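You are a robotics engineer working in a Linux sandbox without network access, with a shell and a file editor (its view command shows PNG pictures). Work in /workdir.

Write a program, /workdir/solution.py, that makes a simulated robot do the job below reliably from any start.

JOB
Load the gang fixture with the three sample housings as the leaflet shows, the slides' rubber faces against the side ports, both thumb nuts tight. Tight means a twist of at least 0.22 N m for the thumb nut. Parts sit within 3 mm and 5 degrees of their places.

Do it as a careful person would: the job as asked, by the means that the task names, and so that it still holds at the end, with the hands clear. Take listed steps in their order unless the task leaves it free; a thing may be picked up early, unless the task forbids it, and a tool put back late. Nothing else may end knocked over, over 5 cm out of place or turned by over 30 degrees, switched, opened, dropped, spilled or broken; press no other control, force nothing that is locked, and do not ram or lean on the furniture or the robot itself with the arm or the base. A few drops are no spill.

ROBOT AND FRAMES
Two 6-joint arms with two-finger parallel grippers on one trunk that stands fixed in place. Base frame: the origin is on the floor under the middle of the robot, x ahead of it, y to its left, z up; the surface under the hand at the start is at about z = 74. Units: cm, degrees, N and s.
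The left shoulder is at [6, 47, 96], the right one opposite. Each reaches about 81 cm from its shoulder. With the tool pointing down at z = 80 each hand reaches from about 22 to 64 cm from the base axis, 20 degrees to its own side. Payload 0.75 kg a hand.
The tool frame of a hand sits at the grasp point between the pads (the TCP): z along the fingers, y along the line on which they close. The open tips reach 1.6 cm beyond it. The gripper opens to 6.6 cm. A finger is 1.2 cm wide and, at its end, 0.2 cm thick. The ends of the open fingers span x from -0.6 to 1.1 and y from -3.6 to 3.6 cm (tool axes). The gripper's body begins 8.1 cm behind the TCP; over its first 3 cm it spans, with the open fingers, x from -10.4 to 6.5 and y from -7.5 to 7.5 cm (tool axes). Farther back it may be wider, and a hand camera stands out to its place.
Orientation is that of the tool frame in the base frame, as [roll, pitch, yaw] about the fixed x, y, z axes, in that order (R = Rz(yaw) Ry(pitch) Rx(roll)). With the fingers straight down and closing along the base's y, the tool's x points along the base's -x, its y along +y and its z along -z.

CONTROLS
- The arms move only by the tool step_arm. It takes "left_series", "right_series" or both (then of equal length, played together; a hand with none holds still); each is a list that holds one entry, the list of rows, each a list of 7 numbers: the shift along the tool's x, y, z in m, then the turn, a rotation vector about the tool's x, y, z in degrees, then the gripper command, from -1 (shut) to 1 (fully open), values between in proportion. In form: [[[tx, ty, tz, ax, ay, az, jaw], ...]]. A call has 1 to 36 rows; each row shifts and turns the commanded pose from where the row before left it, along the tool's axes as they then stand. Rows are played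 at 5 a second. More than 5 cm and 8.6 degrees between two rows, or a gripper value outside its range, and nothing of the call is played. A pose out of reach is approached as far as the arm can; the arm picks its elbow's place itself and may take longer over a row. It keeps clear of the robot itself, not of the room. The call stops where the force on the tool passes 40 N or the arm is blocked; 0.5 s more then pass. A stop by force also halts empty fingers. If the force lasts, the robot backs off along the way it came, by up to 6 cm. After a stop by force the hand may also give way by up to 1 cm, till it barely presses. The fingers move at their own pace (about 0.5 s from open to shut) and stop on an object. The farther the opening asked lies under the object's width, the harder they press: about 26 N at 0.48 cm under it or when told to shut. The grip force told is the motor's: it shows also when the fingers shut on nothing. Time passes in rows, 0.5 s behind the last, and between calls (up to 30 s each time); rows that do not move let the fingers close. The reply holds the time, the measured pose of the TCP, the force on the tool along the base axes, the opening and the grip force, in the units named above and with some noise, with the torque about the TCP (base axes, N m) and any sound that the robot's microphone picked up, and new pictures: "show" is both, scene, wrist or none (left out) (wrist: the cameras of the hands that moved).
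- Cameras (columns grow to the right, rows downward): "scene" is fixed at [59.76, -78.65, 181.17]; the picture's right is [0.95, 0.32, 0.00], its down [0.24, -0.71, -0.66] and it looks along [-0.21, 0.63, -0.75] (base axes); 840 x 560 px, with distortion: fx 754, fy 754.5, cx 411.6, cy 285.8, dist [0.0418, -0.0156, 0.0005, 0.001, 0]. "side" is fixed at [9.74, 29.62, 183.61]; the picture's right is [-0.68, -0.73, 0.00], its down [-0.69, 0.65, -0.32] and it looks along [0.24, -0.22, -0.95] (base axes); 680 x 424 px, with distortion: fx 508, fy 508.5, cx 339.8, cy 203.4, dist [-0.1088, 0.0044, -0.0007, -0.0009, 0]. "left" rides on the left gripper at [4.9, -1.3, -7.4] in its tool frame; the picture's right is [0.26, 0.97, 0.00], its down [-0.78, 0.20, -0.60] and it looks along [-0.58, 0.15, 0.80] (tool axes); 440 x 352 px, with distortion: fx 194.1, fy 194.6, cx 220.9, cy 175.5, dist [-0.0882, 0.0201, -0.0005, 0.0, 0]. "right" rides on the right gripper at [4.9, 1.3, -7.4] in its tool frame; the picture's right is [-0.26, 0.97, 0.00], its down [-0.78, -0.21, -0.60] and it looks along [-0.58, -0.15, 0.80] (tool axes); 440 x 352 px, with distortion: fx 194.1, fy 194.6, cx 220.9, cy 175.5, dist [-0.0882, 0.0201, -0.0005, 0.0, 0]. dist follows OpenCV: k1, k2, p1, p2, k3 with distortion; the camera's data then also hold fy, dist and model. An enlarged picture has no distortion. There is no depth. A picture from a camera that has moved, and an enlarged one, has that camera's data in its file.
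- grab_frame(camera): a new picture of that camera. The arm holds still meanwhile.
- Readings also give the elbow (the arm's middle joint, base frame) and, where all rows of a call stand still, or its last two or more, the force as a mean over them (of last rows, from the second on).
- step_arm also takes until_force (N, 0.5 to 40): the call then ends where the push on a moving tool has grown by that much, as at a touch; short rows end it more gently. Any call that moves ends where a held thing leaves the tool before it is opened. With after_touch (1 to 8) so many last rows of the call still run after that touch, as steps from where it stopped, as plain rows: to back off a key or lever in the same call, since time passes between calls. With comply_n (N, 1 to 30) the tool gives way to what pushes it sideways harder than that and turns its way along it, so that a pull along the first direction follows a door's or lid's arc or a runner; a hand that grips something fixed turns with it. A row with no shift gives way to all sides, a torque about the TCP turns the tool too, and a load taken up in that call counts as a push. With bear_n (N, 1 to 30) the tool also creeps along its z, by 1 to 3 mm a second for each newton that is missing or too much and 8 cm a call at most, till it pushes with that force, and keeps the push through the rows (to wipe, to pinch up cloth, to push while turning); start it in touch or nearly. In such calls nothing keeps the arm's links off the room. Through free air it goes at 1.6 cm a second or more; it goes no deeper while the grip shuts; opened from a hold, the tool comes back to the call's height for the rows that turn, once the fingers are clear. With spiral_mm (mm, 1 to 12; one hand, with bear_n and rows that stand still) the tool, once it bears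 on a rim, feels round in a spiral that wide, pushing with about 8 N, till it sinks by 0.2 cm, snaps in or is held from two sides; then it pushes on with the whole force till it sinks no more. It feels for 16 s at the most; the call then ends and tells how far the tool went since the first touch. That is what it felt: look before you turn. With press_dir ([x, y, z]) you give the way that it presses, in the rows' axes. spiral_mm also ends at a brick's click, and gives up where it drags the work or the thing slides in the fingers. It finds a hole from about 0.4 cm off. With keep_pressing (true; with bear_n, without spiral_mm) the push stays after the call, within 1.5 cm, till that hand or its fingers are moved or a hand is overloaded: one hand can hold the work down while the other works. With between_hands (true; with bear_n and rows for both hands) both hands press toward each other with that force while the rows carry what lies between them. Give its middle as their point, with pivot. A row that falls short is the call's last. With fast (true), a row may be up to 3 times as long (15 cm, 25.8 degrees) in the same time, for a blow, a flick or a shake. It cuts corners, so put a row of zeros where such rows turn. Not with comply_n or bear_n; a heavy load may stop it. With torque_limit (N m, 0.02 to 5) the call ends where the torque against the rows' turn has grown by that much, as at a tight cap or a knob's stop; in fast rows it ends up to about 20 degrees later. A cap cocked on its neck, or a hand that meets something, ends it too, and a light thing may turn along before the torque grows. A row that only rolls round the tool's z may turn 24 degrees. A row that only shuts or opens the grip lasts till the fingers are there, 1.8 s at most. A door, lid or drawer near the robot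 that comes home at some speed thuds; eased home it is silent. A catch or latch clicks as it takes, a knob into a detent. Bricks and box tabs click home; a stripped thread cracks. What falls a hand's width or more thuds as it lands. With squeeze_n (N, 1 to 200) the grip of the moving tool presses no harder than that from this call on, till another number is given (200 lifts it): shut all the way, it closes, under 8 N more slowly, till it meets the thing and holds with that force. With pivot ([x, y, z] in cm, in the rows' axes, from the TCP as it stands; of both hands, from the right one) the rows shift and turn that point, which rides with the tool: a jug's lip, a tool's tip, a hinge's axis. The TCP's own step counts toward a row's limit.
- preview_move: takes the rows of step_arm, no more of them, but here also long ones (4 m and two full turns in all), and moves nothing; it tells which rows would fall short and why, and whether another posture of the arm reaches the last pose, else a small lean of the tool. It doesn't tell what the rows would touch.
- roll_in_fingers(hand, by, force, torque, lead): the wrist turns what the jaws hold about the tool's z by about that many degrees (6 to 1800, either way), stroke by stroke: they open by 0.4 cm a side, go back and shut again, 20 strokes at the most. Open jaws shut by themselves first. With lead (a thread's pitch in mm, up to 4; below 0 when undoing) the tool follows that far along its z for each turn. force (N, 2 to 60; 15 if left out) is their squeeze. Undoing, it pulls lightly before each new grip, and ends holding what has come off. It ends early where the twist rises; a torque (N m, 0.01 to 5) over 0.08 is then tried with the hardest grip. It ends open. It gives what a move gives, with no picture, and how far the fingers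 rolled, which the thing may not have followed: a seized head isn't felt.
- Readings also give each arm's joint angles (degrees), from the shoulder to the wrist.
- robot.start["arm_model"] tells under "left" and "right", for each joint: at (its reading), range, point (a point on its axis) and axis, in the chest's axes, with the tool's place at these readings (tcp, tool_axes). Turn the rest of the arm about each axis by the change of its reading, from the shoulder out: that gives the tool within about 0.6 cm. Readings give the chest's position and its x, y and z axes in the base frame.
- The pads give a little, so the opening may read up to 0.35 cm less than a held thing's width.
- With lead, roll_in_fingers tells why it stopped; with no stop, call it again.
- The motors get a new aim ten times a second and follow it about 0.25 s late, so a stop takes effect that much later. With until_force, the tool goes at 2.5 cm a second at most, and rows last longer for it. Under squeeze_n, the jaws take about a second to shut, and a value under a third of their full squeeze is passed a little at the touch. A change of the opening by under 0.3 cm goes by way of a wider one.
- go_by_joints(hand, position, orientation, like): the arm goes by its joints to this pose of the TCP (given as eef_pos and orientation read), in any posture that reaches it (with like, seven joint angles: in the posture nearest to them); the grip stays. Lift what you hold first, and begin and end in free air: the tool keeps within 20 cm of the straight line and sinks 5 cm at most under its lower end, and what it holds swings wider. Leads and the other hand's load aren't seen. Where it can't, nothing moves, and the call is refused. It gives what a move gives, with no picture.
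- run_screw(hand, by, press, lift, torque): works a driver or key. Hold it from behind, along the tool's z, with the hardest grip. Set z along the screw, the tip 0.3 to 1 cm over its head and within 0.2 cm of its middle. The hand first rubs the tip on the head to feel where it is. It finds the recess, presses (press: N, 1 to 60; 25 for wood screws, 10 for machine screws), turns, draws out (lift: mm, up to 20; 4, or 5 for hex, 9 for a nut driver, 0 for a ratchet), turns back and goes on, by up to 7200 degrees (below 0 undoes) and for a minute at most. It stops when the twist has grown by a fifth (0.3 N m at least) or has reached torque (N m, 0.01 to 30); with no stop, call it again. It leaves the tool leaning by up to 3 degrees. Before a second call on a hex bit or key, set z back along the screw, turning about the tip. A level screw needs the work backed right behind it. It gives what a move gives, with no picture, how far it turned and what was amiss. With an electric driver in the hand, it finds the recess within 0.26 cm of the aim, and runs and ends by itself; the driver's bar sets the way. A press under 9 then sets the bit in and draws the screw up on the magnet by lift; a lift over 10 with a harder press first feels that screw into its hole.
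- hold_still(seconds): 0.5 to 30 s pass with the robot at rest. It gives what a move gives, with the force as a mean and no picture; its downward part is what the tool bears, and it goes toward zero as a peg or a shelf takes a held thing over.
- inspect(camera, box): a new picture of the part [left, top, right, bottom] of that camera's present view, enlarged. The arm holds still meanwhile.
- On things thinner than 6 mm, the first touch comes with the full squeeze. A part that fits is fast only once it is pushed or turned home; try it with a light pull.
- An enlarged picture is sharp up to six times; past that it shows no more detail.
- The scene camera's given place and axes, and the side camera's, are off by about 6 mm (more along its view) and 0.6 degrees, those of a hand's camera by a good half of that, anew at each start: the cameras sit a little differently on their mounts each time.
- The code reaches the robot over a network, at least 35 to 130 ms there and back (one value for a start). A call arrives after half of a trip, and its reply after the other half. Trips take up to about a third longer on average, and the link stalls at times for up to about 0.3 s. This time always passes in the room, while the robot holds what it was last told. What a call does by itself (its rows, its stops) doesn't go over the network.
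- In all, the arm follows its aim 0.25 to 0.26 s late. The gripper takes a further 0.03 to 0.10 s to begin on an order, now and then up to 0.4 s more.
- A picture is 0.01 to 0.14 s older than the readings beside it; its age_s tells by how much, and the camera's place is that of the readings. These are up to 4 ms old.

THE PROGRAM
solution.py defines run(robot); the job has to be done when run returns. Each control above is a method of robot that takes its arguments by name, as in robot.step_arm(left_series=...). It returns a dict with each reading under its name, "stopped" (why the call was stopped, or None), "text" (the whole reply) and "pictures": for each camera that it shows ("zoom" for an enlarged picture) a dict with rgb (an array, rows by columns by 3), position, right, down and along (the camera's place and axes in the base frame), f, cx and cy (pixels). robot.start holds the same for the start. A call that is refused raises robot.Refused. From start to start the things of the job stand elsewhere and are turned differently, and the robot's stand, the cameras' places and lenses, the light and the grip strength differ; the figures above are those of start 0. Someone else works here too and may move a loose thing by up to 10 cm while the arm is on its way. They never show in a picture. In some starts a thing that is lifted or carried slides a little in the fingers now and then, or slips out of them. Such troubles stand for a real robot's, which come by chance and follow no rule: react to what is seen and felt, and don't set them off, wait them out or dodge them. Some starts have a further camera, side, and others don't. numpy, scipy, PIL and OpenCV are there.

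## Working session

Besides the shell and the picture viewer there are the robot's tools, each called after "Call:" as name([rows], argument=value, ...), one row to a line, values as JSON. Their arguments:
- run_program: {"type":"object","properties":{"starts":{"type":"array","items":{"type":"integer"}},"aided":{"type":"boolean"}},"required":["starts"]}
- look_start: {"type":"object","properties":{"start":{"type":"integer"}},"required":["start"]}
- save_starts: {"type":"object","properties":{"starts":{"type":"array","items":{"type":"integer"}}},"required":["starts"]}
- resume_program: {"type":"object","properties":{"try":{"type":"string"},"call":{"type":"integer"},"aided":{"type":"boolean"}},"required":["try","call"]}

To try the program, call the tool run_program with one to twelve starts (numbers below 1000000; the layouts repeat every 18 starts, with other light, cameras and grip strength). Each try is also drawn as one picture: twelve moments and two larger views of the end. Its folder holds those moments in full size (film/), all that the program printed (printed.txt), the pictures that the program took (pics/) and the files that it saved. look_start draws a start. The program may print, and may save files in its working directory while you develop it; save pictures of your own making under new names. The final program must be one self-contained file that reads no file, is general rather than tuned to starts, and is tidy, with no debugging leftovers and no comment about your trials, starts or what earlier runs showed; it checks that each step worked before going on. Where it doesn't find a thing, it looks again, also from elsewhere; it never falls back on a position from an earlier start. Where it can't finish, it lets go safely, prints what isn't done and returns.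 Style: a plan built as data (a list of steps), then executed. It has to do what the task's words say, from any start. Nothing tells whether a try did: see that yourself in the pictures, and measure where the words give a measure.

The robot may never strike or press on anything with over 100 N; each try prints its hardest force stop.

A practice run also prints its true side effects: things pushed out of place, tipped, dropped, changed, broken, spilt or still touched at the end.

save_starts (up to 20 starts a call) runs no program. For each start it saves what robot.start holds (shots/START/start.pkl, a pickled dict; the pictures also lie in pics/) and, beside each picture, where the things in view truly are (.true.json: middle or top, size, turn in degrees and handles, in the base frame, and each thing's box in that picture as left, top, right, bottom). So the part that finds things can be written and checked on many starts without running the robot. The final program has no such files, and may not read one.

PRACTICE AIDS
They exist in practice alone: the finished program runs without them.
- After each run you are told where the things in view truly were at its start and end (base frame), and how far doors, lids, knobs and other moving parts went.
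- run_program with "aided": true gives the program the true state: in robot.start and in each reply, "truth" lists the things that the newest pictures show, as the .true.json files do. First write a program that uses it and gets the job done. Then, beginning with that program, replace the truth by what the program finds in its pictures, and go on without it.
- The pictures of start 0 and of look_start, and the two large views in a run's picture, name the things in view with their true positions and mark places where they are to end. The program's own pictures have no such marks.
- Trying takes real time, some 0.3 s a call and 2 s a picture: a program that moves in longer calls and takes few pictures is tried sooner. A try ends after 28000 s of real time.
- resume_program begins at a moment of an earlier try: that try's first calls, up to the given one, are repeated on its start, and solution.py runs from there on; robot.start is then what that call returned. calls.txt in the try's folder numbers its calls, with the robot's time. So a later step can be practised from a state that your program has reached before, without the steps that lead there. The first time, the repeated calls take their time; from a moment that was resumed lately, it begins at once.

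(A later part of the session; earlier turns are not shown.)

```bash
cd /workdir && for s in 1 2 3 5 7 10 12; do echo "== $s"; grep -a '^!!\|^STEP\|FAILED\|DONE' runs/039_start$s/log.txt | awk '/^STEP/{last=$0; next} {if(last!=""){print substr(last,1,40)}; last=""; print substr($0,1,110)}'; done; cat lg.sh
```

```text
== 1
STEP 7 load middle housing t 174.6 cpu 4
!! load: the left hand has met something t 192.7
!! load: a housing is not where it was t 257.0
STEP 8 load left housing t 451.7 cpu 272
!! load: the housing has slid in the fingers t 510.0
STEP 17 load right nipple t 1050.2 cpu 4
!! load: a nipple lies the other way round t 1063.6
STEP 19 load right nut t 1185.9 cpu 430.
!! load: a nut is not where it was t 1228.5
STEP 20 load left nut t 1413.1 cpu 450.8
!! load: a nut is not on its stud t 1496.2
STEP 21 tighten left nut t 1697.4 cpu 47
!! tighten: a nut is not on its stud t 1749.6
!! tighten: the slide has slid in the fingers t 1808.8
!! tighten: a slide is not where it was t 1835.2
!! tighten: a slide is not to be found t 1956.4
!! tighten: a slide is not to be found t 2105.6
!! tighten: a slide is not to be found t 2245.0
!! tighten: a slide is not to be found t 2389.8
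!! tighten: a slide is not to be found t 2538.2
FAILED
== 2
STEP 4 fetch sleeve nipple t 30.1 cpu 5.
!! fetch: a nipple is not where it was t 44.0
STEP 11 load right slide t 522.3 cpu 132
!! load: the slide has slid in the fingers t 611.8
!! load: the slide has slid in the fingers t 751.1
!! load: the slide has slid in the fingers t 849.9
!! load: the slide has slid in the fingers t 979.1
!! load: the slide has slid in the fingers t 1105.2
STEP 17 load right nipple t 1424.9 cpu 2
!! load: a nipple lies the other way round t 1444.0
!! load: a slide is not where it was t 1576.0
!! load: a slide cannot be gripped where it seems to be t 1603.2
!! load: a slide cannot be gripped where it seems to be t 1627.1
!! load: the slide has slid in the fingers t 1765.7
!! load: the left slide does not go in t 2035.5
!! load: the slide has slid in the fingers t 2046.7
!! load: the left slide does not go in t 2305.4
FAILED
== 3
STEP 6 load right housing t 32.5 cpu 6.2
!! load: the left arm was stopped: stopped in row 1 (left hand): the held thing left the tool; the commanded p
!! a housing has left the fingers t 51.5
STEP 15 load left nipple t 694.1 cpu 116
!! load: the left arm was stopped: stopped in row 7 (left hand): the held thing left the tool; the commanded p
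!! a nipple has left the fingers t 758.5
!! load: a nipple is not to be found t 895.8
!! load: a nipple is not to be found t 1067.5
!! load: a nipple is not to be found t 1233.6
!! load: a nipple is not to be found t 1401.9
!! load: a nipple is not to be found t 1578.9
!! load: a nipple is not to be found t 1740.2
!! load: a nipple is not to be found t 1907.2
FAILED
== 5
STEP 4 fetch sleeve nipple t 0.0 cpu 2.4
!! fetch: the right arm was stopped: stopped in row 7 (right hand): the force on the tool passed its limit at 
!! fetch: the slide has slid in the fingers t 186.1
STEP 7 load middle housing t 401.5 cpu 1
!! load: the left arm was stopped: stopped in row 4 (left hand): the held thing left the tool; the commanded p
!! a housing has left the fingers t 421.8
STEP 10 load left slide t 592.4 cpu 204.
!! load: the right arm was stopped: stopped in row 4 (right hand): the held thing left the tool; the commanded
!! a slide has left the fingers t 621.9
STEP 15 load left nipple t 1042.2 cpu 32
!! load: a nipple is not where it was t 1057.1
STEP 17 load right nipple t 1189.2 cpu 3
!! load: a nipple cannot be gripped where it seems to be t 1189.2
!! load: a nipple cannot be gripped where it seems to be t 1207.0
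!! load: a nipple cannot be gripped where it seems to be t 1220.7
!! load: a nipple cannot be gripped where it seems to be t 1235.9
!! load: a nipple cannot be gripped where it seems to be t 1250.2
!! load: a nipple cannot be gripped where it seems to be t 1266.5
!! load: a nipple cannot be gripped where it seems to be t 1282.3
!! load: a nipple cannot be gripped where it seems to be t 1296.9
FAILED
== 7
STEP 7 load middle housing t 124.0 cpu 2
!! load: the left arm was stopped: stopped in row 9 (left hand): the held thing left the tool; the commanded p
!! a housing has left the fingers t 146.8
!! load: the left arm was stopped: stopped in row 8 (left hand): the held thing left the tool; the commanded p
!! a housing has left the fingers t 214.1
!! load: a housing cannot be gripped where it seems to be t 224.7
!! load: a housing cannot be gripped where it seems to be t 279.4
!! load: a housing cannot be gripped where it seems to be t 342.9
!! load: a housing cannot be gripped where it seems to be t 387.2
!! load: a housing cannot be gripped where it seems to be t 398.6
!! load: a housing cannot be gripped where it seems to be t 454.4
FAILED
== 10
STEP 4 fetch sleeve nipple t 30.1 cpu 5.
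!! fetch: the slide has slid in the fingers t 79.7
!! fetch: the slide has slid in the fingers t 159.0
!! fetch: the slide has slid in the fingers t 236.5
STEP 9 load middle slide t 490.9 cpu 248
!! load: the slide has slid in the fingers t 653.8
!! load: a slide is not where it was t 766.9
!! load: a slide is not to be found t 950.1
!! load: a slide is not to be found t 1167.8
STEP 11 load right slide t 1604.5 cpu 80
!! load: a slide was missed t 1625.0
!! load: no way to stand a slide up t 1659.8
!! load: no way to stand a slide up t 1678.9
!! load: no way to stand a slide up t 1691.0
!! load: no way to stand a slide up t 1703.1
!! load: no way to stand a slide up t 1716.5
!! load: no way to stand a slide up t 1732.0
!! load: no way to stand a slide up t 1746.0
FAILED
== 12
STEP 9 load middle slide t 133.7 cpu 27.
!! load: the slide has slid in the fingers t 208.5
!! load: the slide has slid in the fingers t 272.0
!! load: the slide has slid in the fingers t 315.0
!! load: the slide has slid in the fingers t 329.6
!! load: the right hand has met something t 351.1
!! load: the right hand has met something t 367.8
!! load: the right hand has met something t 383.8
!! load: the right hand has met something t 399.8
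FAILED
#!/bin/sh
# lg.sh RUN from [to]
sed -n "/STEP $2 /,/STEP ${3:-99} /p" /workdir/runs/$1/log.txt | grep -v "^  File\|^    [a-z~]\|^  *[~^]" | sed 's/raw \[[^]]*\]//; s/  */ /g; s/\[ /[/g; s/ \]/]/g; s/\b0\././g' | cut -c1-${W:-150}
```

```bash
cd /workdir && W=150 ./lg.sh 039_start12 9 | grep -v 'insert\|trim\|line up' | tail -70
```

```text
 short .18 -.1
 look 23 slide 0 [.04 -.01 .08 -.03 -.15 .08] .59 117 .68
 look 23 slide 1 [.03 -.22 -.02 -1.44 -.19 -.22] .65 111 .22
 look 24 fixture 0 [-.06 -.07 -.03 -.13 .12 -.18] .79 306 1.35
 short .36 -.4
 short .23 .2
 short .23 .4
 look 25 slide 0 [-. . -.02 .02 -.04 .01] .57 108 .04
 look 25 slide 1 [-.01 -.31 .12 -1.89 -.05 -.14] .69 121 .36
 look 26 fixture 0 [-.07 -.05 -.04 -.14 .13 -.16] .82 326 1.42
 look 27 slide 0 [. -.14 .18 -.6 -.08 .05] .66 113 4.58
 look 27 slide 1 [-.01 -.23 .4 -1.47 .01 -.43] .71 122 .68
 TRUTH slide centre [7.1 .2 19.3] believed [6.7 -.21 19.96] foot 13.9 yaw -90.0 tilt 5
 TRUTH slide centre [. -25.3 5.9] believed [6.7 -.21 19.96] foot .6 yaw -83.0 tilt 0
 TRUTH slide centre [-4.8 -25.8 5.9] believed [6.7 -.21 19.96] foot .6 yaw -83.0 tilt 0
!! load: the slide has slid in the fingers t 272.0
 carry right slide [6.7 -.29 14.66] to middle slide [6.65 . 2.2] sweep None tilt 46 yaw 0 w 1.2 cost 4.25 t 275.9
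 look 28 slide 0 [.03 -.12 .03 -.22 -.15 .12] .54 84 1.17
 look 28 slide 1 [-.01 -.12 .03 -1.12 .26 -1.1] .66 107 .39
 look 29 fixture 0 [-.01 -.07 -.05 -.13 .05 -.04] .85 284 .89
 short .22 -2.0
 look 30 slide 0 [.02 -.12 .14 -.56 .02 -.06] .68 115 3.59
 look 30 slide 1 [.01 -.11 .16 -.9 -.04 -.28] .69 115 .17
 look 31 fixture 0 [-.02 -.05 -.03 -.14 .1 -.11] .76 243 .95
 look 32 slide 0 [-. -.22 .04 .05 .13 -.14] .48 65 2.28
 look 32 slide 1 [. -.15 .27 -1.5 -.14 -.04] .66 111 .33
 TRUTH slide centre [7. .8 19.] believed [6.58 -.12 20.35] foot 13.7 yaw -89.0 tilt 5
 TRUTH slide centre [. -25.3 5.9] believed [6.58 -.12 20.35] foot .6 yaw -83.0 tilt 0
 TRUTH slide centre [-4.8 -25.8 5.9] believed [6.58 -.12 20.35] foot .6 yaw -83.0 tilt 0
!! load: the slide has slid in the fingers t 315.0
 carry right slide [6.59 -.26 15.06] to None [-20.5 -7. .] sweep None tilt 50 yaw 1 w 1.2 cost 13.31 t 318.7
 look 33 slide 0 [.02 .07 -.01 .03 -.06 .02] .24 39 .6
 look 33 slide 1 [-.36 .73 -.16 4.62 2.71 -.39] .53 107 2.72
 TRUTH slide centre [-20.3 -5.8 7.2] believed [-20.8 -5.66 9.08] foot 1.8 yaw -60.0 tilt 6
 TRUTH slide centre [-4.8 -25.8 5.9] believed [-20.8 -5.66 9.08] foot .6 yaw -83.0 tilt 0
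 TRUTH slide centre [. -25.3 5.9] believed [-20.8 -5.66 9.08] foot .6 yaw -83.0 tilt 0
!! load: the slide has slid in the fingers t 329.6
 carry right slide [-20.99 -5.18 3.81] to None [-20.5 -7. .] sweep None tilt 44 yaw 2 w 1.2 cost 12.5 t 333.1
 look 34 slide 0 [-. -. .06 .01 -.01 -.03] .53 112 .17
 look 34 slide 1 [.03 .03 -.74 .35 -.42 1.47] .58 100 2.22
 short 1.55 16.1
 TRUTH slide centre [-19.7 -6.7 5.5] believed [-20.58 -6.87 8.98] foot .0 yaw -60.0 tilt 8
 TRUTH slide centre [-4.8 -25.8 5.9] believed [-20.58 -6.87 8.98] foot .6 yaw -83.0 tilt 0
 TRUTH slide centre [. -25.3 5.9] believed [-20.58 -6.87 8.98] foot .6 yaw -83.0 tilt 0
!! load: the right hand has met something t 351.1
 carry right slide [-20.58 -6.85 3.68] to None [-16. -16. .] sweep None tilt 44 yaw 2 w 1.2 cost 13.01 t 353.3
 look 35 slide 0 [-.01 . . .04 -. .06] .44 96 .04
 look 35 slide 1 [-. .01 -.08 .14 -.07 .47] .47 99 .09
 short 1.43 19.9
 TRUTH slide centre [-15.6 -16.4 5.6] believed [-16.21 -16.37 7.88] foot .0 yaw -75.0 tilt 13
 TRUTH slide centre [-4.8 -25.8 5.9] believed [-16.21 -16.37 7.88] foot .6 yaw -83.0 tilt 0
 TRUTH slide centre [. -25.3 5.9] believed [-16.21 -16.37 7.88] foot .6 yaw -83.0 tilt 0
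!! load: the right hand has met something t 367.8
 carry right slide [-16.25 -16.47 2.58] to None [-14.5 -1. .] sweep None tilt 44 yaw 2 w 1.2 cost 13.24 t 370.0
 look 36 slide 0 [.01 .09 -.07 .2 -.09 .15] .46 100 .96
 look 36 slide 1 [-.01 .07 -.1 .19 .26 -.98] .52 114 .35
 short 1.12 12.4
 TRUTH slide centre [-14.6 -2.2 5.7] believed [-14.67 -1.34 7.14] foot -.1 yaw -76.0 tilt 23
 TRUTH slide centre [-4.8 -25.8 5.9] believed [-14.67 -1.34 7.14] foot .6 yaw -83.0 tilt 0
 TRUTH slide centre [. -25.3 5.9] believed [-14.67 -1.34 7.14] foot .6 yaw -83.0 tilt 0
!! load: the right hand has met something t 383.8
 carry right slide [-14.68 -1.43 1.84] to None [-16. -25. .] sweep None tilt 44 yaw 2 w 1.2 cost 14.75 t 386.0
 look 37 slide 0 [.01 .13 -.05 .35 .19 .06] .36 72 2.46
 look 37 slide 1 [-.06 .07 -.2 .35 .62 -1.59] .48 96 1.0
 short .65 16.1
 TRUTH slide centre [-15.5 -26.8 5.6] believed [-16.27 -25.32 8.02] foot -.1 yaw -61.0 tilt 30
 TRUTH slide centre [-4.8 -25.8 5.9] believed [-16.27 -25.32 8.02] foot .6 yaw -83.0 tilt 0
 TRUTH slide centre [. -25.3 5.9] believed [-16.27 -25.32 8.02] foot .6 yaw -83.0 tilt 0
!! load: the right hand has met something t 399.8
FAILED
```

```bash
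cd /workdir && cat src/c_models.py
```

```text
# ---------------------------------------------------------------- the things of the job (cm)
# All places are given in the fixture's frame, in which the table top lies at z = 0.

PLATE, FLOOR = 1.4, 2.2
NESTS = (9.0, 0.0, -9.0)
STUDS = (15.5, -15.5)
PORT_X = -1.03
STUD_TOP = PLATE + 13.28
PORT = np.array([0.53, 0.0, 7.94])


def fixture_shape():
    """Origin under the plate's middle; the slots lie toward +x."""
    s, h = Shape(), PLATE
    s.box((-9, 9), (-18, 18), (h - 1.2, h))
    s.outline([[-8.79, -5.53, h], [-7.46, -5.53, h], [-7.46, 5.53, h], [-8.79, 5.53, h]])
    for x, y, _ in box_corners((-7.5, 7.5), (-16.5, 16.5), (0,)):
        s.ring([x, y, h + 0.03], 0.43)
    for y in STUDS:
        s.lathe([PORT_X, y, h], [(0.8, 0), (0.8, 10.98), (0.4, 10.98), (0.4, 13.13), (0.28, 13.28)], rings=(1, 4))
    for y in NESTS:
        for k in (-1, 1):
            wall = (3.61, 0), (3.61, 2.55), (2.99, 2.55), (2.72, 2.26), (2.72, 0)
            s.prism([[-7.14, y + k * a, h + b] for a, b in wall], 12.82 * X)
            guide = (3.61, 0), (3.61, 4.75), (2.53, 4.75), (2.26, 4.39), (2.26, 0)
            s.prism([[5.99, y + k * a, h + b] for a, b in guide], 1.28 * X)
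        for half, wall in ((2.72, ((-7.14, 0), (-7.14, 1.62), (-6.58, 1.62), (-6.27, 1.26), (-6.27, 0))),
                           (3.61, ((5.68, 0), (5.68, 2.84), (5.95, 3.39), (5.99, 3.39), (5.99, 0))),
                           (3.61, ((8.09, 0), (8.09, 6.53), (7.58, 6.53), (7.27, 6.04), (7.27, 0)))):
            s.prism([[a, y - half, h + b] for a, b in wall], 2 * half * Y)
        s.box((-6.27, 5.68), (y - 2.72, y + 2.72), (h, FLOOR), edges=False)
        s.box((0.68, 5.68), (y - 2.72, y + 2.72), (h, h + 2.13), edges=False)
        s.line([0.68, y - 2.72, h + 2.13], [0.68, y + 2.72, h + 2.13])
    return s


def port_shape():
    """The top port of a housing, in the housing's frame."""
    return Shape().lathe(PORT * X, [(1.47, 6.2), (1.47, PORT[2])], rings=(1,)).ring(PORT, 1.11)


def housing_shape():
    """Origin under the middle; the side port points along +x, the open shroud with the contacts along -x."""
    s = port_shape()
    tube = [(1.13, 1.85), (1.81, 3.53), (1.81, 6.98), (1.96, 6.98), (1.96, 7.4)]
    s.lathe(6.98 * UP, tube, X, rings=(3, 4)).ring([7.4, 0, 6.98], 1.49, X)
    s.body(np.vstack([box_corners((-4.7, -1.06), (-1.08, 1.08), (6.2, 8.03)),
                      box_corners((-4.7, -1.53), (-1.55, 1.55), (6.2, 8.03)),
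                      box_corners((-4.7, -1.53), (-1.08, 1.08), (8.49,))]))
    s.rounding([-1.53, 0, 8.03], 0.47, (-1.08, 1.08), Y, [1, 0, 1])
    s.lathe([-4.53, 0, 9.65], [(0.73, -1.08), (0.73, -0.68)], Y)
    s.ring([-4.53, -1.08, 9.65], 0.36, Y).ring([-4.53, -0.68, 9.65], 0.36, Y)
    s.box((-4.75, 2.33), (-2.1, 2.1), (3.17, 6.28), edges=False)
    s.outline([[-4.75, -2.1, 6.28], [2.33, -2.1, 6.28], [2.33, 2.1, 6.28], [-4.75, 2.1, 6.28]], closed=False)
    base = [[x, k * y, 1.6] for k in (-1, 1) for x, y in ((-4.6, 2.55), (6.5, 2.55), (7.13, 1.95))]
    s.prism(base, 1.57 * UP, edges=False).box((-4.0, 0.0), (-2.55, 2.55), (0, 1.6), edges=False)
    s.box((-7.28, -4.7), (-1.3, 1.3), (9.07, 9.19), edges=False).box((-5.0, -4.7), (-1.3, 1.3), (1.43, 9.07), edges=False)
    s.outline([[-7.28, -1.3, 9.19], [-7.28, 1.3, 9.19], [-4.7, 1.3, 9.19], [-4.7, -1.3, 9.19]])
    for x, y, z in ((7.13, 1.95, 1.75), (7.13, 1.95, 3.17), (-7.28, 1.13, 9.07)):
        s.line([x, -y, z], [x, y, z])
    s.line([-6.52, 0.85, 2.2], [-6.52, 0.85, 8.97])
    for z in 8.03 - 0.883 * np.arange(7):
        s.outline([[-6.58, 0.155 * a, z + 0.155 * b] for a, b in ((-1, -1), (-1, 1), (1, 1), (1, -1))])
    for k in (-1, 1):
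        s.rounding([0, 1.08 * k, 8.03], 0.47, (-4.5, -1.53), X, [0, k, 1])
        s.rounding([-1.53, 1.08 * k, 0], 0.47, (6.2, 8.03), UP, [1, k, 0])
        s.lathe([-6.98, 0.91 * k, 9.19], [(0.16, 0), (0.16, 0.33)], rings=(1,))
        s.line([-7.28, 1.13 * k, 6.53], [-7.28, 1.55 * k, 6.53])
        for inner, low, high in ((1.13, 6.71, 9.33), (1.55, 1.43, 6.71)):
            s.box((-7.36, -7.17), (k * inner, k * (inner + 0.275)), (low, high))
            s.box((-7.28, -4.75), (k * (inner + 0.03), k * (inner + 0.17)), (low, min(high - 0.04, 9.07)), edges=False)
        for x0, x1, y, z in ((2.33, 5.9, 1.88, 6.28), (-3.8, 0, 2.55, 0), (1.8, 6.5, 2.55, 1.75),
                             (-3.8, 6.5, 2.55, 3.17), (-7.17, -4.75, 1.8, 6.68)):
            s.line([x0, k * y, z], [x1, k * y, z])
    return s


def slide_shape():
    """Origin under the middle; the rubber faces -x."""
    return Shape().box((-0.6, 0.6), (-2.19, 2.19), (0, 10.6)).ring([-0.61, 0, 7.0], 2.1, X)


def sleeve_shape():
    profile = [(0.9, 0), (1.1, 0.4), (1.1, 0.84), (1.4, 0.84), (1.4, 1.78), (1.33, 1.85)]
    return Shape().lathe([0, 0, 0], profile, rings=(0, 3, 4)).ring(1.85 * UP, 0.75).ring(-0.001 * UP, 0.58)


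def nipple_shape():
    profile = [(0.4, 0), (0.56, 0.35), (0.56, 1.21), (1.1, 1.21), (1.1, 2.5), (0.5, 2.5), (0.5, 3.2), (0.3, 3.7)]
    return Shape().lathe([0, 0, 0], profile, rings=(0, 3, 4)).ring(3.7 * UP, 0.2)


def nut_shape():
    profile = [(0.82, 0), (0.82, 0.6), (1.65, 0.6), (1.62, 1.8)]
    return Shape().lathe([0, 0, 0], profile, rings=(0, 2, 3)).ring(1.8 * UP, 0.43)


def bar_shape():
    """Origin under the middle; the length lies along y."""
    s = Shape().box((-1.5, 1.5), (-17, 17), (0, 1.2))
    for y, z, _ in box_corners(NESTS + STUDS, (0, 1.2), (0,)):
        s.ring([0, y, z], 0.48 if y in STUDS else 0.65)
    return s


def finger_shape():
    """The edges of the open fingers, in the tool frame."""
    s = Shape()
    for k in (-1, 1):
        for line in (((1.55, 3.58, -2.0), (0.82, 3.3, 1.62), (-0.19, 3.3, 1.62), (-1.58, 3.62, -3.0)),
                     ((0.8, 3.55, -2.55), (0.39, 3.3, -0.33), (-0.5, 3.54, -3.0)),
                     ((0.82, 3.41, 1.62), (1.6, 4.82, -2.0))):
            s.outline(np.multiply(line, [1, k, 1]), closed=False)
    return s


def leaflet_shape():
    """Origin at the middle of the lower front edge; the print faces -x."""
    s = Shape().outline([[0, -21, 0.5], [15, -21, 26.5], [15, 21, 26.5], [0, 21, 0.5]])
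    return s.prism([[-0.3, -21, 0], [15, -21, 26.5], [16, -21, 24.5], [2, -21, 0]], 42 * Y, edges=False)


def surface_points(hulls, spacing):
    points = []
    for corners in hulls:
        for a, b, c in corners[ConvexHull(corners).simplices]:
            steps = np.linspace(0, 1, 2 + int(max(norm(b - a), norm(c - b), norm(c - a)) / spacing * 1.5))
            u, v = np.array(np.meshgrid(steps, steps))[:, steps[:, None] + steps < 1.001, None]
            points.append(a + u * (b - a) + v * (c - a))
    return thinned(np.vstack(hulls + points), spacing)


class Gripper:
    """The gripper's shape in the tool frame at one opening."""

    FINGER = np.array([(0.85, 0, 1.62), (-0.22, 0, 1.62), (0.85, 0.2, 1.62), (-0.22, 0.2, 1.62),
                       (2.1, 0.3, -4.1), (-2.3, 0.4, -5.1), (2.0, 2.2, -3.6), (-2.3, 2.3, -5.1)])

    def __init__(self, sign, width):
        carriage = box_corners((-2.5, 2.7), (0.35, 3.0), (-7.6, -4.4))
        jaws = [(part + width / 2 * Y) * [1, k, 1] for part in (self.FINGER, carriage) for k in (-1, 1)]
        rail = ((-1.9, 1.9), (-7.5, 7.5), (-10.2, -7.65)), ((-3.4, 3.2), (-6.3, 6.3), (-11, -9))
        camera = (4.3, 6.5), (1.3 * sign - 1.2, 1.3 * sign + 1.2), (-9.4, -6.9)
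        block = (-10.9, -6), (-2.2, 2.2), (-14.5, -9.45)
        wrist = ((-6, 2.7), (-2.7, 2.7), (-16, -10)), ((-4, 4), (-4, 4), (-24, -16))
        hulls = jaws + [box_corners(*limits) for limits in (*rail, camera, block, *wrist)]
        self.fingers = Bulk(jaws).grown(0.12)
        self.corners, self.tips, self.body = np.vstack(hulls), surface_points(hulls[:2], 0.6), surface_points(hulls, 1.5)
        self.tips, self.body = self.tips[self.tips[:, 2] > -2], self.body[self.body[:, 2] < -1.5]


gripper = cache(Gripper)


class Grip:
    """A way to hold a thing: the tool's pose in the thing's frame, with the fingertips down to a given level.

    A loose grip is good for moving a thing about the table, but not for seating it. With a standoff, the
    fingers first stop that far short of their level.
    """

    def __init__(self, place, level, width, yaw, tilt, depth=0.4, cost=0.0, lean=0.0, across=0.3, loose=False, standoff=0.0):
        self.width, self.cost, self.loose, self.standoff, self.settled = width, cost, loose, standoff, self
        self.pad = np.array([across, 0, 1.62 - depth])
        R = rot_z(yaw) @ rot_x(lean) @ rot_y(180 - tilt)
        height = level + depth * abs(R[2, 2]) + 0.55 * abs(R[2, 0]) + (width + PLAY) / 2 * abs(R[2, 1])
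        self.T = pose(np.r_[place, height] - R @ self.pad, R)

    def changed(self, T, loose):
        grip = copy(self)
        grip.T, grip.loose, grip.settled = T, loose or self.loose, grip
        return grip

    def askew(self, angles):
        """This grip, taken with the tool turned a little; the thing falls into line with the pads as they shut."""
        settled = self.changed(self.T @ twisted(pose(), np.r_[0, 0, 0, angles * Y], self.pad), True)
        grip = self.changed(settled.T @ twisted(pose(), np.r_[0, 0, 0, angles * (X + UP)], self.pad), True)
        grip.settled, grip.cost = settled, self.cost + 6 + norm(angles) / 3
        return grip


class Kind:
    """A kind of thing: its shape, its colour, the ways it can rest on the table and those to grip it.

    The colour is given by limits on hue, saturation and lightness, all relative to the table's.
    """

    def __init__(self, name, shape, hue, saturation, lightness, turns=1, lying=(), grips=()):
        self.name, self.shape = name, shape
        self.grips = list(filter(self.admits, grips))
        self.hue, self.saturation, self.lightness = hue, saturation, lightness
        self.symmetries = pose(R=rot_z(np.arange(turns) * 360 / turns))
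        self.size = float(np.ptp(shape.corners, axis=0).max())
        self.rests = []
        for R in (np.eye(3), *lying):
            self.rests.append(pose(-np.r_[(R @ shape.middle)[:2], (shape.corners @ R[2]).min()], R))

    def __str__(self):
        return self.name

    def admits(self, grip):
        return self.shape.bulk.gaps(apply(grip.T, gripper(0, grip.width + PLAY).body), 1).min() > 0.25

    @cached_property
    def odd_grips(self):
        """Many more grips, for where none of the usual ones has room."""
        random = np.random.default_rng(0)
        grips = [self.grips[k % len(self.grips)].askew(random.uniform(-1, 1, 3) * [9, 7, 14]) for k in range(1200)]
        return list(filter(self.admits, grips))

    def probes(self, rest):
        """Points inside the thing as it rests so, and points just beside it."""
        margin, corners, bulk = 0.5 + 0.05 * self.size, apply(rest, self.shape.corners), self.shape.bulk.at(rest)
        points = np.random.default_rng(0).uniform(corners.min(0) - margin * (X + Y), corners.max(0) + margin * (X + Y), (9000, 3))
        gaps = bulk.gaps(points, 2 * margin)
        beside = ~bulk.grown(0.3 * margin).hides(1000 * UP, points - 50 * UP) & (gaps < margin)
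        return spread_out(points[gaps < -0.05][:200], 48), spread_out(points[beside][:300], 64)

    @cached_property
    def surface(self):
        return surface_points(self.shape.hulls, 1.0)

    def tint(self, colours):
        hue, saturation, lightness = colours
        return (within(hue, self.hue, 8) * within(saturation, self.saturation, 0.06)
                * within(lightness, self.lightness, 0.2))


def round_grips(level, width, **options):
    tilts = both_ways(0, 10, 20, 28, 35, 42, 49, 56, 72, 90, 108, 130, 140, 180)
    return [Grip((0, 0), level, width, 0, tilt, **options) for tilt in tilts]


def end_grips(length):
    """Grips from end to end on a round thing that lies on its side."""
    return [Grip((0, 0), -PLAY / 2, length, yaw, 0, 0.55, 2, lean, loose=True) for yaw in (0, 7.5) for lean in (-90, 90)]


def shroud_grips():
    """Grips on the top of a housing's shroud, from either side: they set a fallen housing on its foot."""
    return [Grip((x, 0.55 * side), 8.5 + 0.3 * (tilt > 75), width, yaw, -side * np.sign(yaw) * tilt, 0.5, 2 + 2 * (tilt > 75),
                 loose=True, standoff=0.45)
            for side, x, width in ((1, -6.03, 2.75), (-1, -5.58, 3.7)) for yaw in (-90, 90) for tilt in (30, 38, 45, 52, 60, 73, 90)]


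def flat_grips():
    """Grips on either end of a slide that lies flat; those on its lower end serve to turn it."""
    grips = [Grip((-0.4 * k * np.sign(tilt), 0), 8.8, 4.38, 90 - 90 * k, tilt, 0.5, 2, loose=abs(tilt) > 60)
             for k in (-1, 1) for tilt in both_ways(36, 45, 54, 72, 90, 108, 126)]
    return grips + [grip.changed(end_over(10.6) @ grip.T, True) for grip in grips]


def end_over(length):
    return pose(length * UP, rot_x(180))


PLAY = 1.0
TILTS = both_ways(0, 8, 16, 23, 30, 36, 42, 48)
ROUND = dict(turns=24, lying=(rot_y(90), rot_y(180)))
ANY = (-999, 999)
HOUSING = Kind("housing", housing_shape(), (-105, -50), (0.11, 0.55), (-0.6, 9), lying=(rot_x(93), rot_x(-93), rot_y(11.5)),
               grips=[Grip((-2.6, 0), 6.65, 3.08, yaw, tilt, 0.8) for yaw in (0, 180) for tilt in TILTS] + shroud_grips())
SLIDE = Kind("slide", slide_shape(), (-28, 15), (0.45, 9), ANY, lying=(rot_y(90), rot_y(-90), rot_x(90), rot_x(-90)),
             grips=[Grip((0, 0), 9.25, 1.2, yaw, tilt, 0.5) for yaw in (-90, 90) for tilt in TILTS]
             + [Grip((0, 0), 8.8, 4.38, yaw, tilt, 0.7) for yaw in (0, 180) for tilt in TILTS + both_ways(54, 60)]
             + [Grip((0, 0), 8.95, 4.5, yaw + skew, tilt, 1.1, 1 + (skew / 12) ** 2) for yaw in (0, 180)
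                for skew in both_ways(9, 16, 20, 25) for tilt in both_ways(42, 48, 53, 56)] + flat_grips())
SLEEVE = Kind("sleeve", sleeve_shape(), (-62, -32), (0.55, 9), ANY, **ROUND, grips=round_grips(1.1, 2.8) + end_grips(1.85))
NIPPLE = Kind("nipple", nipple_shape(), (-95, -62), (0.45, 9), ANY, **ROUND, grips=round_grips(1.55, 2.2) + end_grips(3.7)
              + [Grip((0, 0), 2.62, 1.0, yaw, tilt, 0.3, 2, loose=True) for yaw in (0, 7.5) for tilt in both_ways(*range(28, 57, 4))])
NUT = Kind("nut", nut_shape(), ANY, (-9, 0.3), (-9, -0.7), **ROUND, grips=round_grips(0.6, 3.28, loose=True) + end_grips(1.8)
           + [Grip((0, 0), 0.5, 3.28, 0, tilt, 0.6, abs(tilt), across=0) for tilt in both_ways(0, 1.5, 3, 4.5, 6)])
BAR = Kind("bar", bar_shape(), (110, 165), (0.3, 9), ANY, turns=2,
           grips=[Grip((0, y), 0.12, 3.0, 90, tilt, 0.5, 1.5 * abs(y) + abs(lean) / 3, lean, loose=bool(lean))
                  for y in both_ways(0, 1, 2, 3) for tilt in TILTS for lean in both_ways(0, 7) if not lean * tilt])
FIXTURE = Kind("fixture", fixture_shape(), ANY, (-9, 0.3), (-9, -0.55))
NEST_BLOCK = Kind("nests", Shape().box((-7.1, 8.1), (-12.6, 12.6), (PLATE, 4.0)), ANY, (-9, 0.3), (-9, -0.55))
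LEAFLET = Kind("leaflet", leaflet_shape(), ANY, (-9, 0.25), (0.15, 9))
SLIDE_HOLDER = Kind("slide holder", Shape().box((-6.8, 6.8), (-3.2, 3.2), (0, 3)), ANY, (-9, 0.2), (0.2, 9), turns=2)
NIPPLE_HOLDER = Kind("nipple holder", Shape().box((-6.8, 6.8), (-2, 2), (0, 2)), ANY, (-9, 0.2), (0.2, 9), turns=2)
HOLDERS = {SLIDE: SLIDE_HOLDER, NIPPLE: NIPPLE_HOLDER}
BLOCKED = Kind("blocked place", Shape().box((-4, 4), (-4, 4), (0, 0.1)), ANY, ANY, ANY)
PORT_RIM = port_shape()
PORT_RIM.hulls = HOUSING.shape.hulls
```

```bash
cd /workdir && W=130 ./lg.sh 039_start12 9 | head -75
```

```text
STEP 9 load middle slide t 133.7 cpu 27.52 MB 144
 carry right slide [4.71 -24.66 .58] to middle slide [6.65 . 2.2] sweep None tilt 42 yaw 0 w 1.2 cost 6.42 t 6.1
 look 15 slide 0 [.07 -.07 -.01 -.14 -.1 .28] .64 238 .64
 look 15 slide 1 [.07 -.08 -.03 -.22 -.16 .27] .64 239 .33
 line up [.01 .02 .07]
 width 1.14 1.2 [.04 .02 .09]
 look 16 slide 0 [-.01 -.09 -.04 -.02 -.29 .25] .46 75 .75
 look 16 slide 1 [-.08 -.09 -.03 -1.92 4.37 .4] .67 126 7.65
 look 17 fixture 0 [-.03 -.01 -.06 -.18 .14 -.09] .81 467 1.68
 line up [-.04 .01 -.05]
 insert .9 [-.11 -.02 -8.74] [11.5, 11.1, -.4]
 insert .9 [-.16 -.12 -7.67] [2.8, 1.6, .2]
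 insert .9 [-.11 -.01 -6.72] [1.7, .9, 1.2]
 insert .9 [-.11 -.02 -6.13] [.9, .8, 2.9]
 insert .9 [.06 -.26 -5.79] [4.1, 2.3, 4.7]
 trim [.04 -.37 -5.79]
 insert .9 [.08 -.67 -5.73] [-2.3, -.7, 5.2]
 look 18 slide 0 [-.01 .02 -.06 .07 .26 -.16] .64 121 .45
 look 18 slide 1 [-. .03 -.08 .09 .52 .03] .67 130 .12
 look 19 fixture 0 [-.04 -.06 -.05 -.14 .11 -.18] .85 338 1.39
 short .27 -.2
 line up [.19 .06 .01]
 line up [.2 .16 -.06]
 short .3 2.3
 short .25 1.1
 short .22 .3
 line up [.02 . -.22]
 insert .9 [-.24 .01 -8.98] [1.9, 1.9, 1.8]
 insert .9 [-.21 . -8.3] [.9, 2.0, 2.6]
 insert .9 [.09 .16 -7.19] [-6.3, -4.9, -.3]
 trim [-.08 -.01 -7.31]
 insert .9 [-.39 -.01 -6.73] [14.2, 10.6, -2.3]
 trim [.06 -.07 -6.75]
 insert .9 [.1 .02 -5.65] [-4.6, -5.1, .0]
 insert .9 [-.16 -.49 -5.61] [6.8, 4.6, 6.7]
 look 20 slide 0 [. . -.03 .08 .18 -.13] .67 130 .17
 look 20 slide 1 [.01 . -.04 .12 .33 -.07] .7 136 .04
 TRUTH slide centre [7.1 . 20.1] believed [6.66 .11 19.9] foot 14.7 yaw -90.0 tilt 5
 TRUTH slide centre [. -25.3 5.9] believed [6.66 .11 19.9] foot .6 yaw -83.0 tilt 0
 TRUTH slide centre [-4.8 -25.8 5.9] believed [6.66 .11 19.9] foot .6 yaw -83.0 tilt 0
!! load: the slide has slid in the fingers t 208.5
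 carry right slide [6.65 .1 14.6] to middle slide [6.65 . 2.2] sweep None tilt 44 yaw 0 w 1.2 cost 3.42 t 212.0
 look 21 slide 0 [. . -.01 .02 .07 -.04] .66 128 .02
 look 21 slide 1 [.01 -.3 -.12 -1.73 -.04 .18] .69 112 .37
 look 22 fixture 0 [-.1 -.06 -.05 -.17 .11 -.21] .85 333 1.94
 short .75 -.2
 short .18 .0
 short .18 -.1
 line up [-.01 -.03 -.18]
 insert .9 [-.06 .13 -8.3] [1.5, 1.5, 1.8]
 insert .9 [-.13 -. -7.3] [2.9, 3.5, .4]
 insert .9 [-.09 -.02 -6.64] [4.0, 3.8, .7]
 insert .9 [-.18 -.05 -6.1] [.4, -.8, 3.1]
 insert .9 [-.25 -.27 -6.06] [6.7, 5.4, 7.9]
 look 23 slide 0 [.04 -.01 .08 -.03 -.15 .08] .59 117 .68
 look 23 slide 1 [.03 -.22 -.02 -1.44 -.19 -.22] .65 111 .22
 look 24 fixture 0 [-.06 -.07 -.03 -.13 .12 -.18] .79 306 1.35
 line up [-.12 .02 -.09]
 short .36 -.4
 short .23 .2
 short .23 .4
 line up [.02 -. -.23]
 insert .9 [-.09 . -8.67] [12.9, 10.9, -.3]
 insert .9 [-.24 .04 -7.82] [-.7, -.7, 1.1]
 insert .9 [-.19 .11 -7.19] [1.7, .8, .6]
 insert .9 [-.15 -.01 -6.15] [3.5, 3.4, 2.2]
 insert .9 [-.25 -.25 -6.15] [4.0, 1.8, 7.1]
 look 25 slide 0 [-. . -.02 .02 -.04 .01] .57 108 .04
 look 25 slide 1 [-.01 -.31 .12 -1.89 -.05 -.14] .69 121 .36
 look 26 fixture 0 [-.07 -.05 -.04 -.14 .13 -.16] .82 326 1.42
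 line up [-.01 .02 .07]
 insert .9 [.01 .05 -8.23] [-8.0, -6.5, -1.9]
 insert .9 [-.12 .01 -7.51] [1.4, 1.1, 1.0]
 insert .9 [-.14 -.02 -6.69] [1.3, .7, 2.2]
 insert .9 [-.12 -.25 -6.22] [6.4, 6.2, 6.0]
```

```bash
cd /workdir && cat src/b_fit.py | sed -n 1,339p
```

```text
# ---------------------------------------------------------------- bodies, pictures and model fitting

def box_corners(x, y, z):
    return np.array([[a, b, c] for a in x for b in y for c in z], float)


class Bulk:
    """A set of convex bodies, each given by its bounding planes and a sphere around it."""

    SIDES = 16

    def __init__(self, hulls=()):
        self.planes = np.zeros((len(hulls), self.SIDES, 4))
        self.middles, self.radii = np.zeros((len(hulls), 3)), np.zeros(len(hulls))
        for k, corners in enumerate(hulls):
            planes = np.unique(ConvexHull(corners).equations.round(4), axis=0)
            self.planes[k] = np.resize(planes, (self.SIDES, 4))
            self.middles[k] = (corners.min(0) + corners.max(0)) / 2
            self.radii[k] = np.linalg.norm(corners - self.middles[k], axis=1).max()

    @staticmethod
    def of(planes, middles, radii):
        bulk = Bulk()
        bulk.planes, bulk.middles, bulk.radii = planes, middles, radii
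        return bulk

    def at(self, T):
        return Bulk.of(self.planes @ inverse(T), apply(T, self.middles), self.radii)

    def grown(self, margin):
        return Bulk.of(self.planes - [0, 0, 0, margin], self.middles, self.radii + margin)

    def __add__(self, other):
        return Bulk.of(np.vstack([self.planes, other.planes]), np.vstack([self.middles, other.middles]),
                       np.r_[self.radii, other.radii])

    def hides(self, eye, points, skin=0.02):
        """Which points lie behind one of the bodies as seen from the eye."""
        rays, towards = points - eye, self.middles - eye
        abreast = unit(rays) @ towards.T
        along = np.clip(abreast, 0, np.linalg.norm(rays, axis=1, keepdims=True))
        point, body = np.nonzero((towards ** 2).sum(1) + along * (along - 2 * abreast) < self.radii ** 2)
        start = (self.planes @ np.r_[eye, 1] + skin)[body]
        rate = (self.planes[body, :, :3] @ rays[point, :, None])[..., 0] + 1e-12
        at = -start / rate
        through = np.where(rate < 0, at, 0).max(1, initial=0) < np.where(rate > 0, at, 1).min(1, initial=1)
        return np.bincount(point[through], minlength=len(points)) > 0

    def gaps(self, points, limit):
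        """Each point's distance from the bodies, at most limit; negative inside."""
        low, high = points.min(0) - limit, points.max(0) + limit
        near = np.nonzero(np.linalg.norm(self.middles - np.clip(self.middles, low, high), axis=1) < self.radii)[0]
        middles = self.middles[near]
        apart = (points ** 2).sum(1)[:, None] - 2 * points @ middles.T + (middles ** 2).sum(1)
        point, body = np.nonzero(apart < (self.radii[near] + limit) ** 2)
        planes = self.planes[near[body]]
        gaps = np.full(len(points), float(limit))
        np.minimum.at(gaps, point, ((planes[..., :3] @ points[point, :, None])[..., 0] + planes[..., 3]).max(1))
        return gaps


class View:
    """A picture with its camera; T is the camera's pose (x right, y down, z along)."""

    def __init__(self, picture):
        u, _, vt = np.linalg.svd(np.array([picture["right"], picture["down"], picture["along"]], float).T)
        self.T = pose(picture["position"], u @ vt)
        self.rgb = np.asarray(picture["rgb"])
        self.size = np.array(self.rgb.shape[1::-1])
        self.f = np.array([picture["f"], picture.get("fy", picture["f"])], float)
        self.centre = np.array([picture["cx"], picture["cy"]], float) - PIXEL_ORIGIN
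        self.dist = np.array(picture.get("dist", [0] * 5), float)
        self.blockers, self.blurred = Bulk(), {}

    @property
    def eye(self):
        return self.T[:3, 3]

    def project(self, points):
        c = (np.asarray(points, float) - self.eye) @ self.T[:3, :3]
        depth = np.maximum(c[..., 2], 1e-3)
        x, y = c[..., 0] / depth, c[..., 1] / depth
        k1, k2, p1, p2, k3 = self.dist
        r = np.minimum(x * x + y * y, 3.0)
        g = 1 + r * (k1 + r * (k2 + r * k3))
        flat = np.stack([x * g + 2 * p1 * x * y + p2 * (r + 2 * x * x),
                         y * g + p1 * (r + 2 * y * y) + 2 * p2 * x * y], -1)
        return flat * self.f + self.centre

    def inside(self, pixels, margin=0):
        return ((pixels >= margin) & (pixels <= self.size - 1 - margin)).all(-1)

    def rays(self, pixels):
        pixels = np.asarray(pixels, float)
        flat = ((pixels - self.centre) / self.f).reshape(-1, 1, 2)
        flat = cv2.undistortPoints(flat, np.eye(3), self.dist).reshape(pixels.shape)
        return unit(np.concatenate([flat, np.ones_like(flat[..., :1])], -1) @ self.T[:3, :3].T)

    def on_level(self, pixels, z):
        rays = self.rays(pixels)
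        return self.eye + rays * (z - self.eye[2]) / np.minimum(rays[..., 2:], -1e-3)

    def sees(self, points, margin=3):
        points = np.atleast_2d(points)
        seen = self.inside(self.project(points), margin)
        seen[seen] = ~self.blockers.hides(self.eye, points[seen])
        return seen

    def pixel_size(self, point):
        return max(float((point - self.eye) @ self.T[:3, 2]), 4.0) / self.f[0]

    def colours(self, table):
        """Hue, saturation and lightness of each pixel, relative to the table's colour."""
        levels = np.log(cv2.GaussianBlur(self.rgb.astype(np.float32), (0, 0), 0.8) + 8) - table
        red, blue = levels[..., 0] - levels[..., 1], levels[..., 2] - levels[..., 1]
        return np.degrees(np.arctan2(blue, red)), np.hypot(red, blue), levels.mean(-1)

    def edge_peaks(self, pixels, normals, reach, scale, count=5):
        """Offsets along the normals at which the picture has edges, and how clear these are (0 to 1)."""
        if scale not in self.blurred:
            image = cv2.GaussianBlur(np.log(self.rgb.astype(np.float32) + 18), (0, 0), 0.8 * scale)
            thin = image[::scale, ::scale][::3]
            noise = np.percentile(np.sqrt(((thin[:, 2:] - thin[:, :-2]) ** 2).mean(-1)), 45)
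            self.blurred[scale] = image, max(float(noise), 0.004 * np.sqrt(scale))
        image, noise = self.blurred[scale]
        steps = np.arange(-reach - 2, reach + 3)
        at = pixels[:, None] + scale * steps[:, None] * normals[:, None]
        along = scale * normals[:, None, ::-1] * [1.5, -1.5]
        profile = sum(sample(image, at + k * along) for k in (-1, 0, 1)) / 3
        size = np.sqrt(((profile[:, 2:] - profile[:, :-2]) ** 2).mean(-1)) / noise
        left, mid, right = size[:, :-2], size[:, 1:-1], size[:, 2:]
        peak = (mid >= left) & (mid > right) & (mid > 1.8)
        offsets = steps[2:-2] + np.where(peak, 0.5 * (left - right) / np.minimum(left - 2 * mid + right, -1e-6), 0)
        merits = np.where(peak, mid / (mid + 5), 0)
        best = np.argsort(-merits, 1)[:, :count]
        return np.take_along_axis(offsets, best, 1), np.take_along_axis(merits, best, 1)


def sample(image, pixels):
    pixels = np.asarray(pixels, np.float32)
    grid = pixels.reshape(len(pixels), -1, 2)
    values = cv2.remap(image, grid, None, cv2.INTER_LINEAR, borderMode=cv2.BORDER_REPLICATE)
    return values.reshape(pixels.shape[:-1] + image.shape[2:])


class Shape:
    """Edges and bulk of a rigid thing in its own frame."""

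    def __init__(self):
        self.lines, self.rings, self.cones, self.hulls = [], [], [], []

    @cached_property
    def bulk(self):
        return Bulk(self.hulls)

    @cached_property
    def corners(self):
        return np.vstack(self.hulls or [np.reshape(self.lines, (-1, 3))])

    @cached_property
    def middle(self):
        return (self.corners.min(0) + self.corners.max(0)) / 2

    def body(self, corners):
        self.hulls.append(np.asarray(corners, float))
        return self

    def line(self, start, end):
        return self.outline([start, end], closed=False)

    def outline(self, corners, closed=True):
        corners = np.asarray(corners, float)
        self.lines += list(zip(corners, np.roll(corners, -1, 0)))[:len(corners) - (not closed)]
        return self

    def prism(self, face, sweep, edges=True):
        face = np.asarray(face, float)
        if edges:
            self.outline(face).outline(face + sweep)
            self.lines += list(zip(face, face + sweep))
        return self.body(np.vstack([face, face + sweep]))

    def box(self, x, y, z, edges=True):
        face = [[x[0], y[0], z[0]], [x[1], y[0], z[0]], [x[1], y[1], z[0]], [x[0], y[1], z[0]]]
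        return self.prism(face, UP * (z[1] - z[0]), edges)

    def ring(self, centre, radius, axis=UP):
        self.rings.append((np.asarray(centre, float), radius, align(UP, axis)))
        return self

    def rounding(self, origin, radius, span, axis, facing):
        """A rounded edge: the quarter of a cylinder around the direction facing."""
        base = np.asarray(origin, float) + np.multiply(axis, span[0])
        self.cones.append((base, radius, radius, span[1] - span[0], align(UP, axis), unit(facing)))
        return self

    def lathe(self, origin, profile, axis=UP, rings=None):
        """A turned body; profile lists (radius, height) from one end on, rings those that show as edges."""
        origin, axis, R = np.asarray(origin, float), np.asarray(axis, float), align(UP, axis)
        around = circle(14) @ R.T
        for k in range(len(profile)) if rings is None else rings:
            self.ring(origin + axis * profile[k][1], profile[k][0], axis)
        for (r0, h0), (r1, h1) in zip(profile, profile[1:]):
            if h1 - h0 > 1e-3:
                self.cones.append((origin + axis * h0, r0, r1, h1 - h0, R, None))
                self.body(np.vstack([origin + axis * h0 + r0 * around, origin + axis * h1 + r1 * around]))
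        return self

    def edges(self, eye, spacing):
        """Points on the edges and outlines, with their tangents."""
        lines = list(self.lines)
        for base, r0, r1, height, R, facing in self.cones:
            e = R.T @ (eye - base)
            reach = (r0 + (r1 - r0) * e[2] / height) / max(np.hypot(e[0], e[1]), 1e-6)
            for side in (-1, 1) if abs(reach) < 0.97 else ():
                a = np.arctan2(e[1], e[0]) + side * np.arccos(reach)
                out = R @ [np.cos(a), np.sin(a), 0]
                if facing is None or out @ facing > 0.7:
                    lines.append((base + r0 * out, base + r1 * out + R[:, 2] * height))
        lines = np.reshape(lines, (-1, 2, 3))
        spans = lines[:, 1] - lines[:, 0]
        counts = (np.linalg.norm(spans, axis=1) / spacing + 0.2).astype(int)
        line = np.repeat(np.arange(len(lines)), counts)
        shares = (np.arange(len(line)) - (np.cumsum(counts) - counts)[line] + 0.5) / counts[line]
        points, tangents = [lines[line, 0] + spans[line] * shares[:, None]], [unit(spans)[line]]
        for centre, radius, R in self.rings:
            around = circle(max(10, int(2 * np.pi * radius / spacing)))
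            points.append(centre + radius * around @ R.T)
            tangents.append(np.cross(UP, around) @ R.T)
        return np.vstack(points), np.vstack(tangents)

    def visible_edges(self, view, T, step):
        """Edge points (own frame) that the view shows about step pixels apart, their pixels and normals."""
        eye = apply(inverse(T), view.eye)
        points, tangents = self.edges(eye, step * view.pixel_size(apply(T, self.middle)))
        keep = view.sees(apply(T, points))
        keep[keep] = ~self.bulk.hides(eye, points[keep])
        points, tangents = points[keep], tangents[keep]
        pixels = view.project(apply(T, points))
        along = unit(view.project(apply(T, points + 0.01 * tangents)) - pixels)
        return points, pixels, along[:, ::-1] * [1, -1]


class Fit:
    """A shape's pose, fitted from T0, with the information that the pictures gave and the edge points that they show."""

    def __init__(self, T0, prior, centre, T, information=np.zeros((6, 6)), count=0.0, total=1.0):
        self.T0, self.prior, self.centre, self.T, self.information = T0, prior, centre, T, information
        self.count, self.share, self.merit = count, count / total, count - 0.4 * (total - count)

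    def surprise(self):
        twist = twist_between(self.T0, self.T, self.centre)
        return twist @ self.prior @ twist

    def tempered(self, view):
        """Allow for the model's own faults: what the picture shows only faintly is left as in T0."""
        weight = min(1, 25 / (self.count + 1) * (view.pixel_size(self.centre) / 0.03) ** 2)
        pull = (self.information + self.prior) @ twist_between(self.T0, self.T, self.centre)
        self.T = twisted(self.T0, np.linalg.solve(self.information + self.prior / weight, pull), self.centre)
        return self


def edge_rows(view, shape, T, centre, step):
    """A shape's visible edge pixels, their normals, and how a twist about centre moves them along these."""
    points, pixels, normals = shape.visible_edges(view, T, step)
    points = apply(T, points)
    slopes = ((view.project(points + 0.01 * np.eye(3)[:, None]) - pixels) * normals).sum(-1).T / 0.01
    return pixels, normals, np.hstack([slopes, np.radians(np.cross(points - centre, slopes))])


def settle(J, offsets, merits, prior, bias, starts, widths):
    """From each start, pull the model's edges onto the nearest edges found; gives the best outcome."""
    squares = (J[:, :, None] * J[:, None]).reshape(len(J), 36)
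    steps = starts
    for width in widths:
        miss = offsets.T[:, None].astype(np.float32) - (steps @ J.T).astype(np.float32)
        pulls = (merits.T[:, None].astype(np.float32) * np.exp(-0.5 * (miss / float(width)) ** 2)) ** 2 + 1e-12
        total = pulls.sum(0)
        weights, aims = np.sqrt(total), (pulls * miss).sum(0) / total + steps @ J.T
        quality = weights.sum(1) / 4 - 0.5 * ((steps + bias) @ prior * (steps + bias)).sum(1)
        keep = np.argsort(-quality)[:max(4, int(0.7 * len(steps)))]
        weights, aims = weights[keep] / (2 * width) ** 2, aims[keep]
        information = (weights @ squares).reshape(-1, 6, 6)
        steps = np.linalg.solve(information + prior, ((weights * aims) @ J - prior @ bias)[..., None])[..., 0]
    return steps[0], information[0]


def fit_shape(views, shape, T0, spread, centre=None, start=None, tries=60):
    """Move a shape from T0 till its edges lie on those of the pictures.

    spread gives the expected errors of T0 as a twist about centre: six deviations or a covariance.
    """
    centre = apply(T0, shape.middle) if centre is None else centre
    spread = np.asarray(spread, float)
    prior = np.diag(spread ** -2.0) if spread.ndim == 1 else np.linalg.inv(spread)
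    T, doubt = (T0, np.linalg.inv(prior)) if start is None else (start, np.linalg.inv(prior) / 3)
    random, failed = np.random.default_rng(0), Fit(T0, prior, centre, T0)
    J = np.vstack([edge_rows(view, shape, T, centre, 8)[2] for view in views])
    if len(J) < 4:
        return failed
    scale = 2 ** int(np.clip(np.log2(np.sqrt((J @ doubt * J).sum(1).mean()) / 2.5 + 1e-6), 0, 3))
    stages = [(scale, 12)] + [(scale >> k, 7) for k in range(1, 4) if scale >> k] + [(1, 5), (1, 2)]
    for number, (scale, reach) in enumerate(stages):
        bias = twist_between(T0, T, centre)
        edges = [(view, *edge_rows(view, shape, T, centre + bias[:3], 4 * scale)) for view in views]
        rows = [(J / scale, *view.edge_peaks(pixels, normals, reach, scale, min(reach, 5)))
                for view, pixels, normals, J in edges if len(J)]
        if not rows:
            return failed
        J, offsets, merits = (np.vstack(part) for part in zip(*rows))
        starts, widths = np.zeros((1, 6)), (1.0, 0.8, 0.7, 0.6, 0.6)
        if reach > 2:
            if number:
                doubt = np.linalg.inv(prior + J.T @ J / len(J) * (6 / reach) ** 2)
            starts = np.vstack([starts, random.normal(size=(tries, 6)) @ np.linalg.cholesky(doubt).T])
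            widths = np.geomspace(0.25 * reach, 0.8, 9)
        few = slice(None, None, 1 + len(J) // 450 if reach > 2 else 1)
        step, information = settle(J[few], offsets[few], merits[few], prior, bias, starts, widths)
        T = twisted(T, step, centre + bias[:3])
    on_edge = ((np.abs(offsets - (J @ step)[:, None]) < 1.1) & (merits > 0.33)).any(1)
    alike = np.concatenate([KDTree(pixels).query_ball_point(pixels, 2.5, return_length=True) for _, pixels, _, _ in edges])
    return Fit(T0, prior, centre, T, information, (on_edge / alike).sum(), (1 / alike).sum())


def hunt_shape(views, shape, T0, spread, centre):
    """The best of many fits, begun all over the range that the spread (a covariance) allows."""
    twists = np.random.default_rng(0).normal(size=(15, 6)) @ np.linalg.cholesky(spread).T
    starts = [None] + [twisted(T0, twist, centre) for twist in twists]
    fits = [fit_shape(views, shape, T0, spread, centre, start, 100) for start in starts]
    return max(fits, key=lambda fit: fit.merit - 0.004 * fit.count * fit.surprise())


def swing_shape(views, shape, T0, spread, centre, axis):
    """The best of many fits, each with the shape turned by another angle about an axis through the centre."""
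    fits = {angle: fit_shape(views, shape, twisted(T0, np.r_[0, 0, 0, angle * axis], centre), spread, centre)
            for angle in both_ways(0, 1.5, 3, 5, 7, 9.5, 12, 15, 18, 22, 26)}
    return fits[max(fits, key=lambda angle: fits[angle].merit - 0.002 * fits[angle].count * abs(angle))]
```

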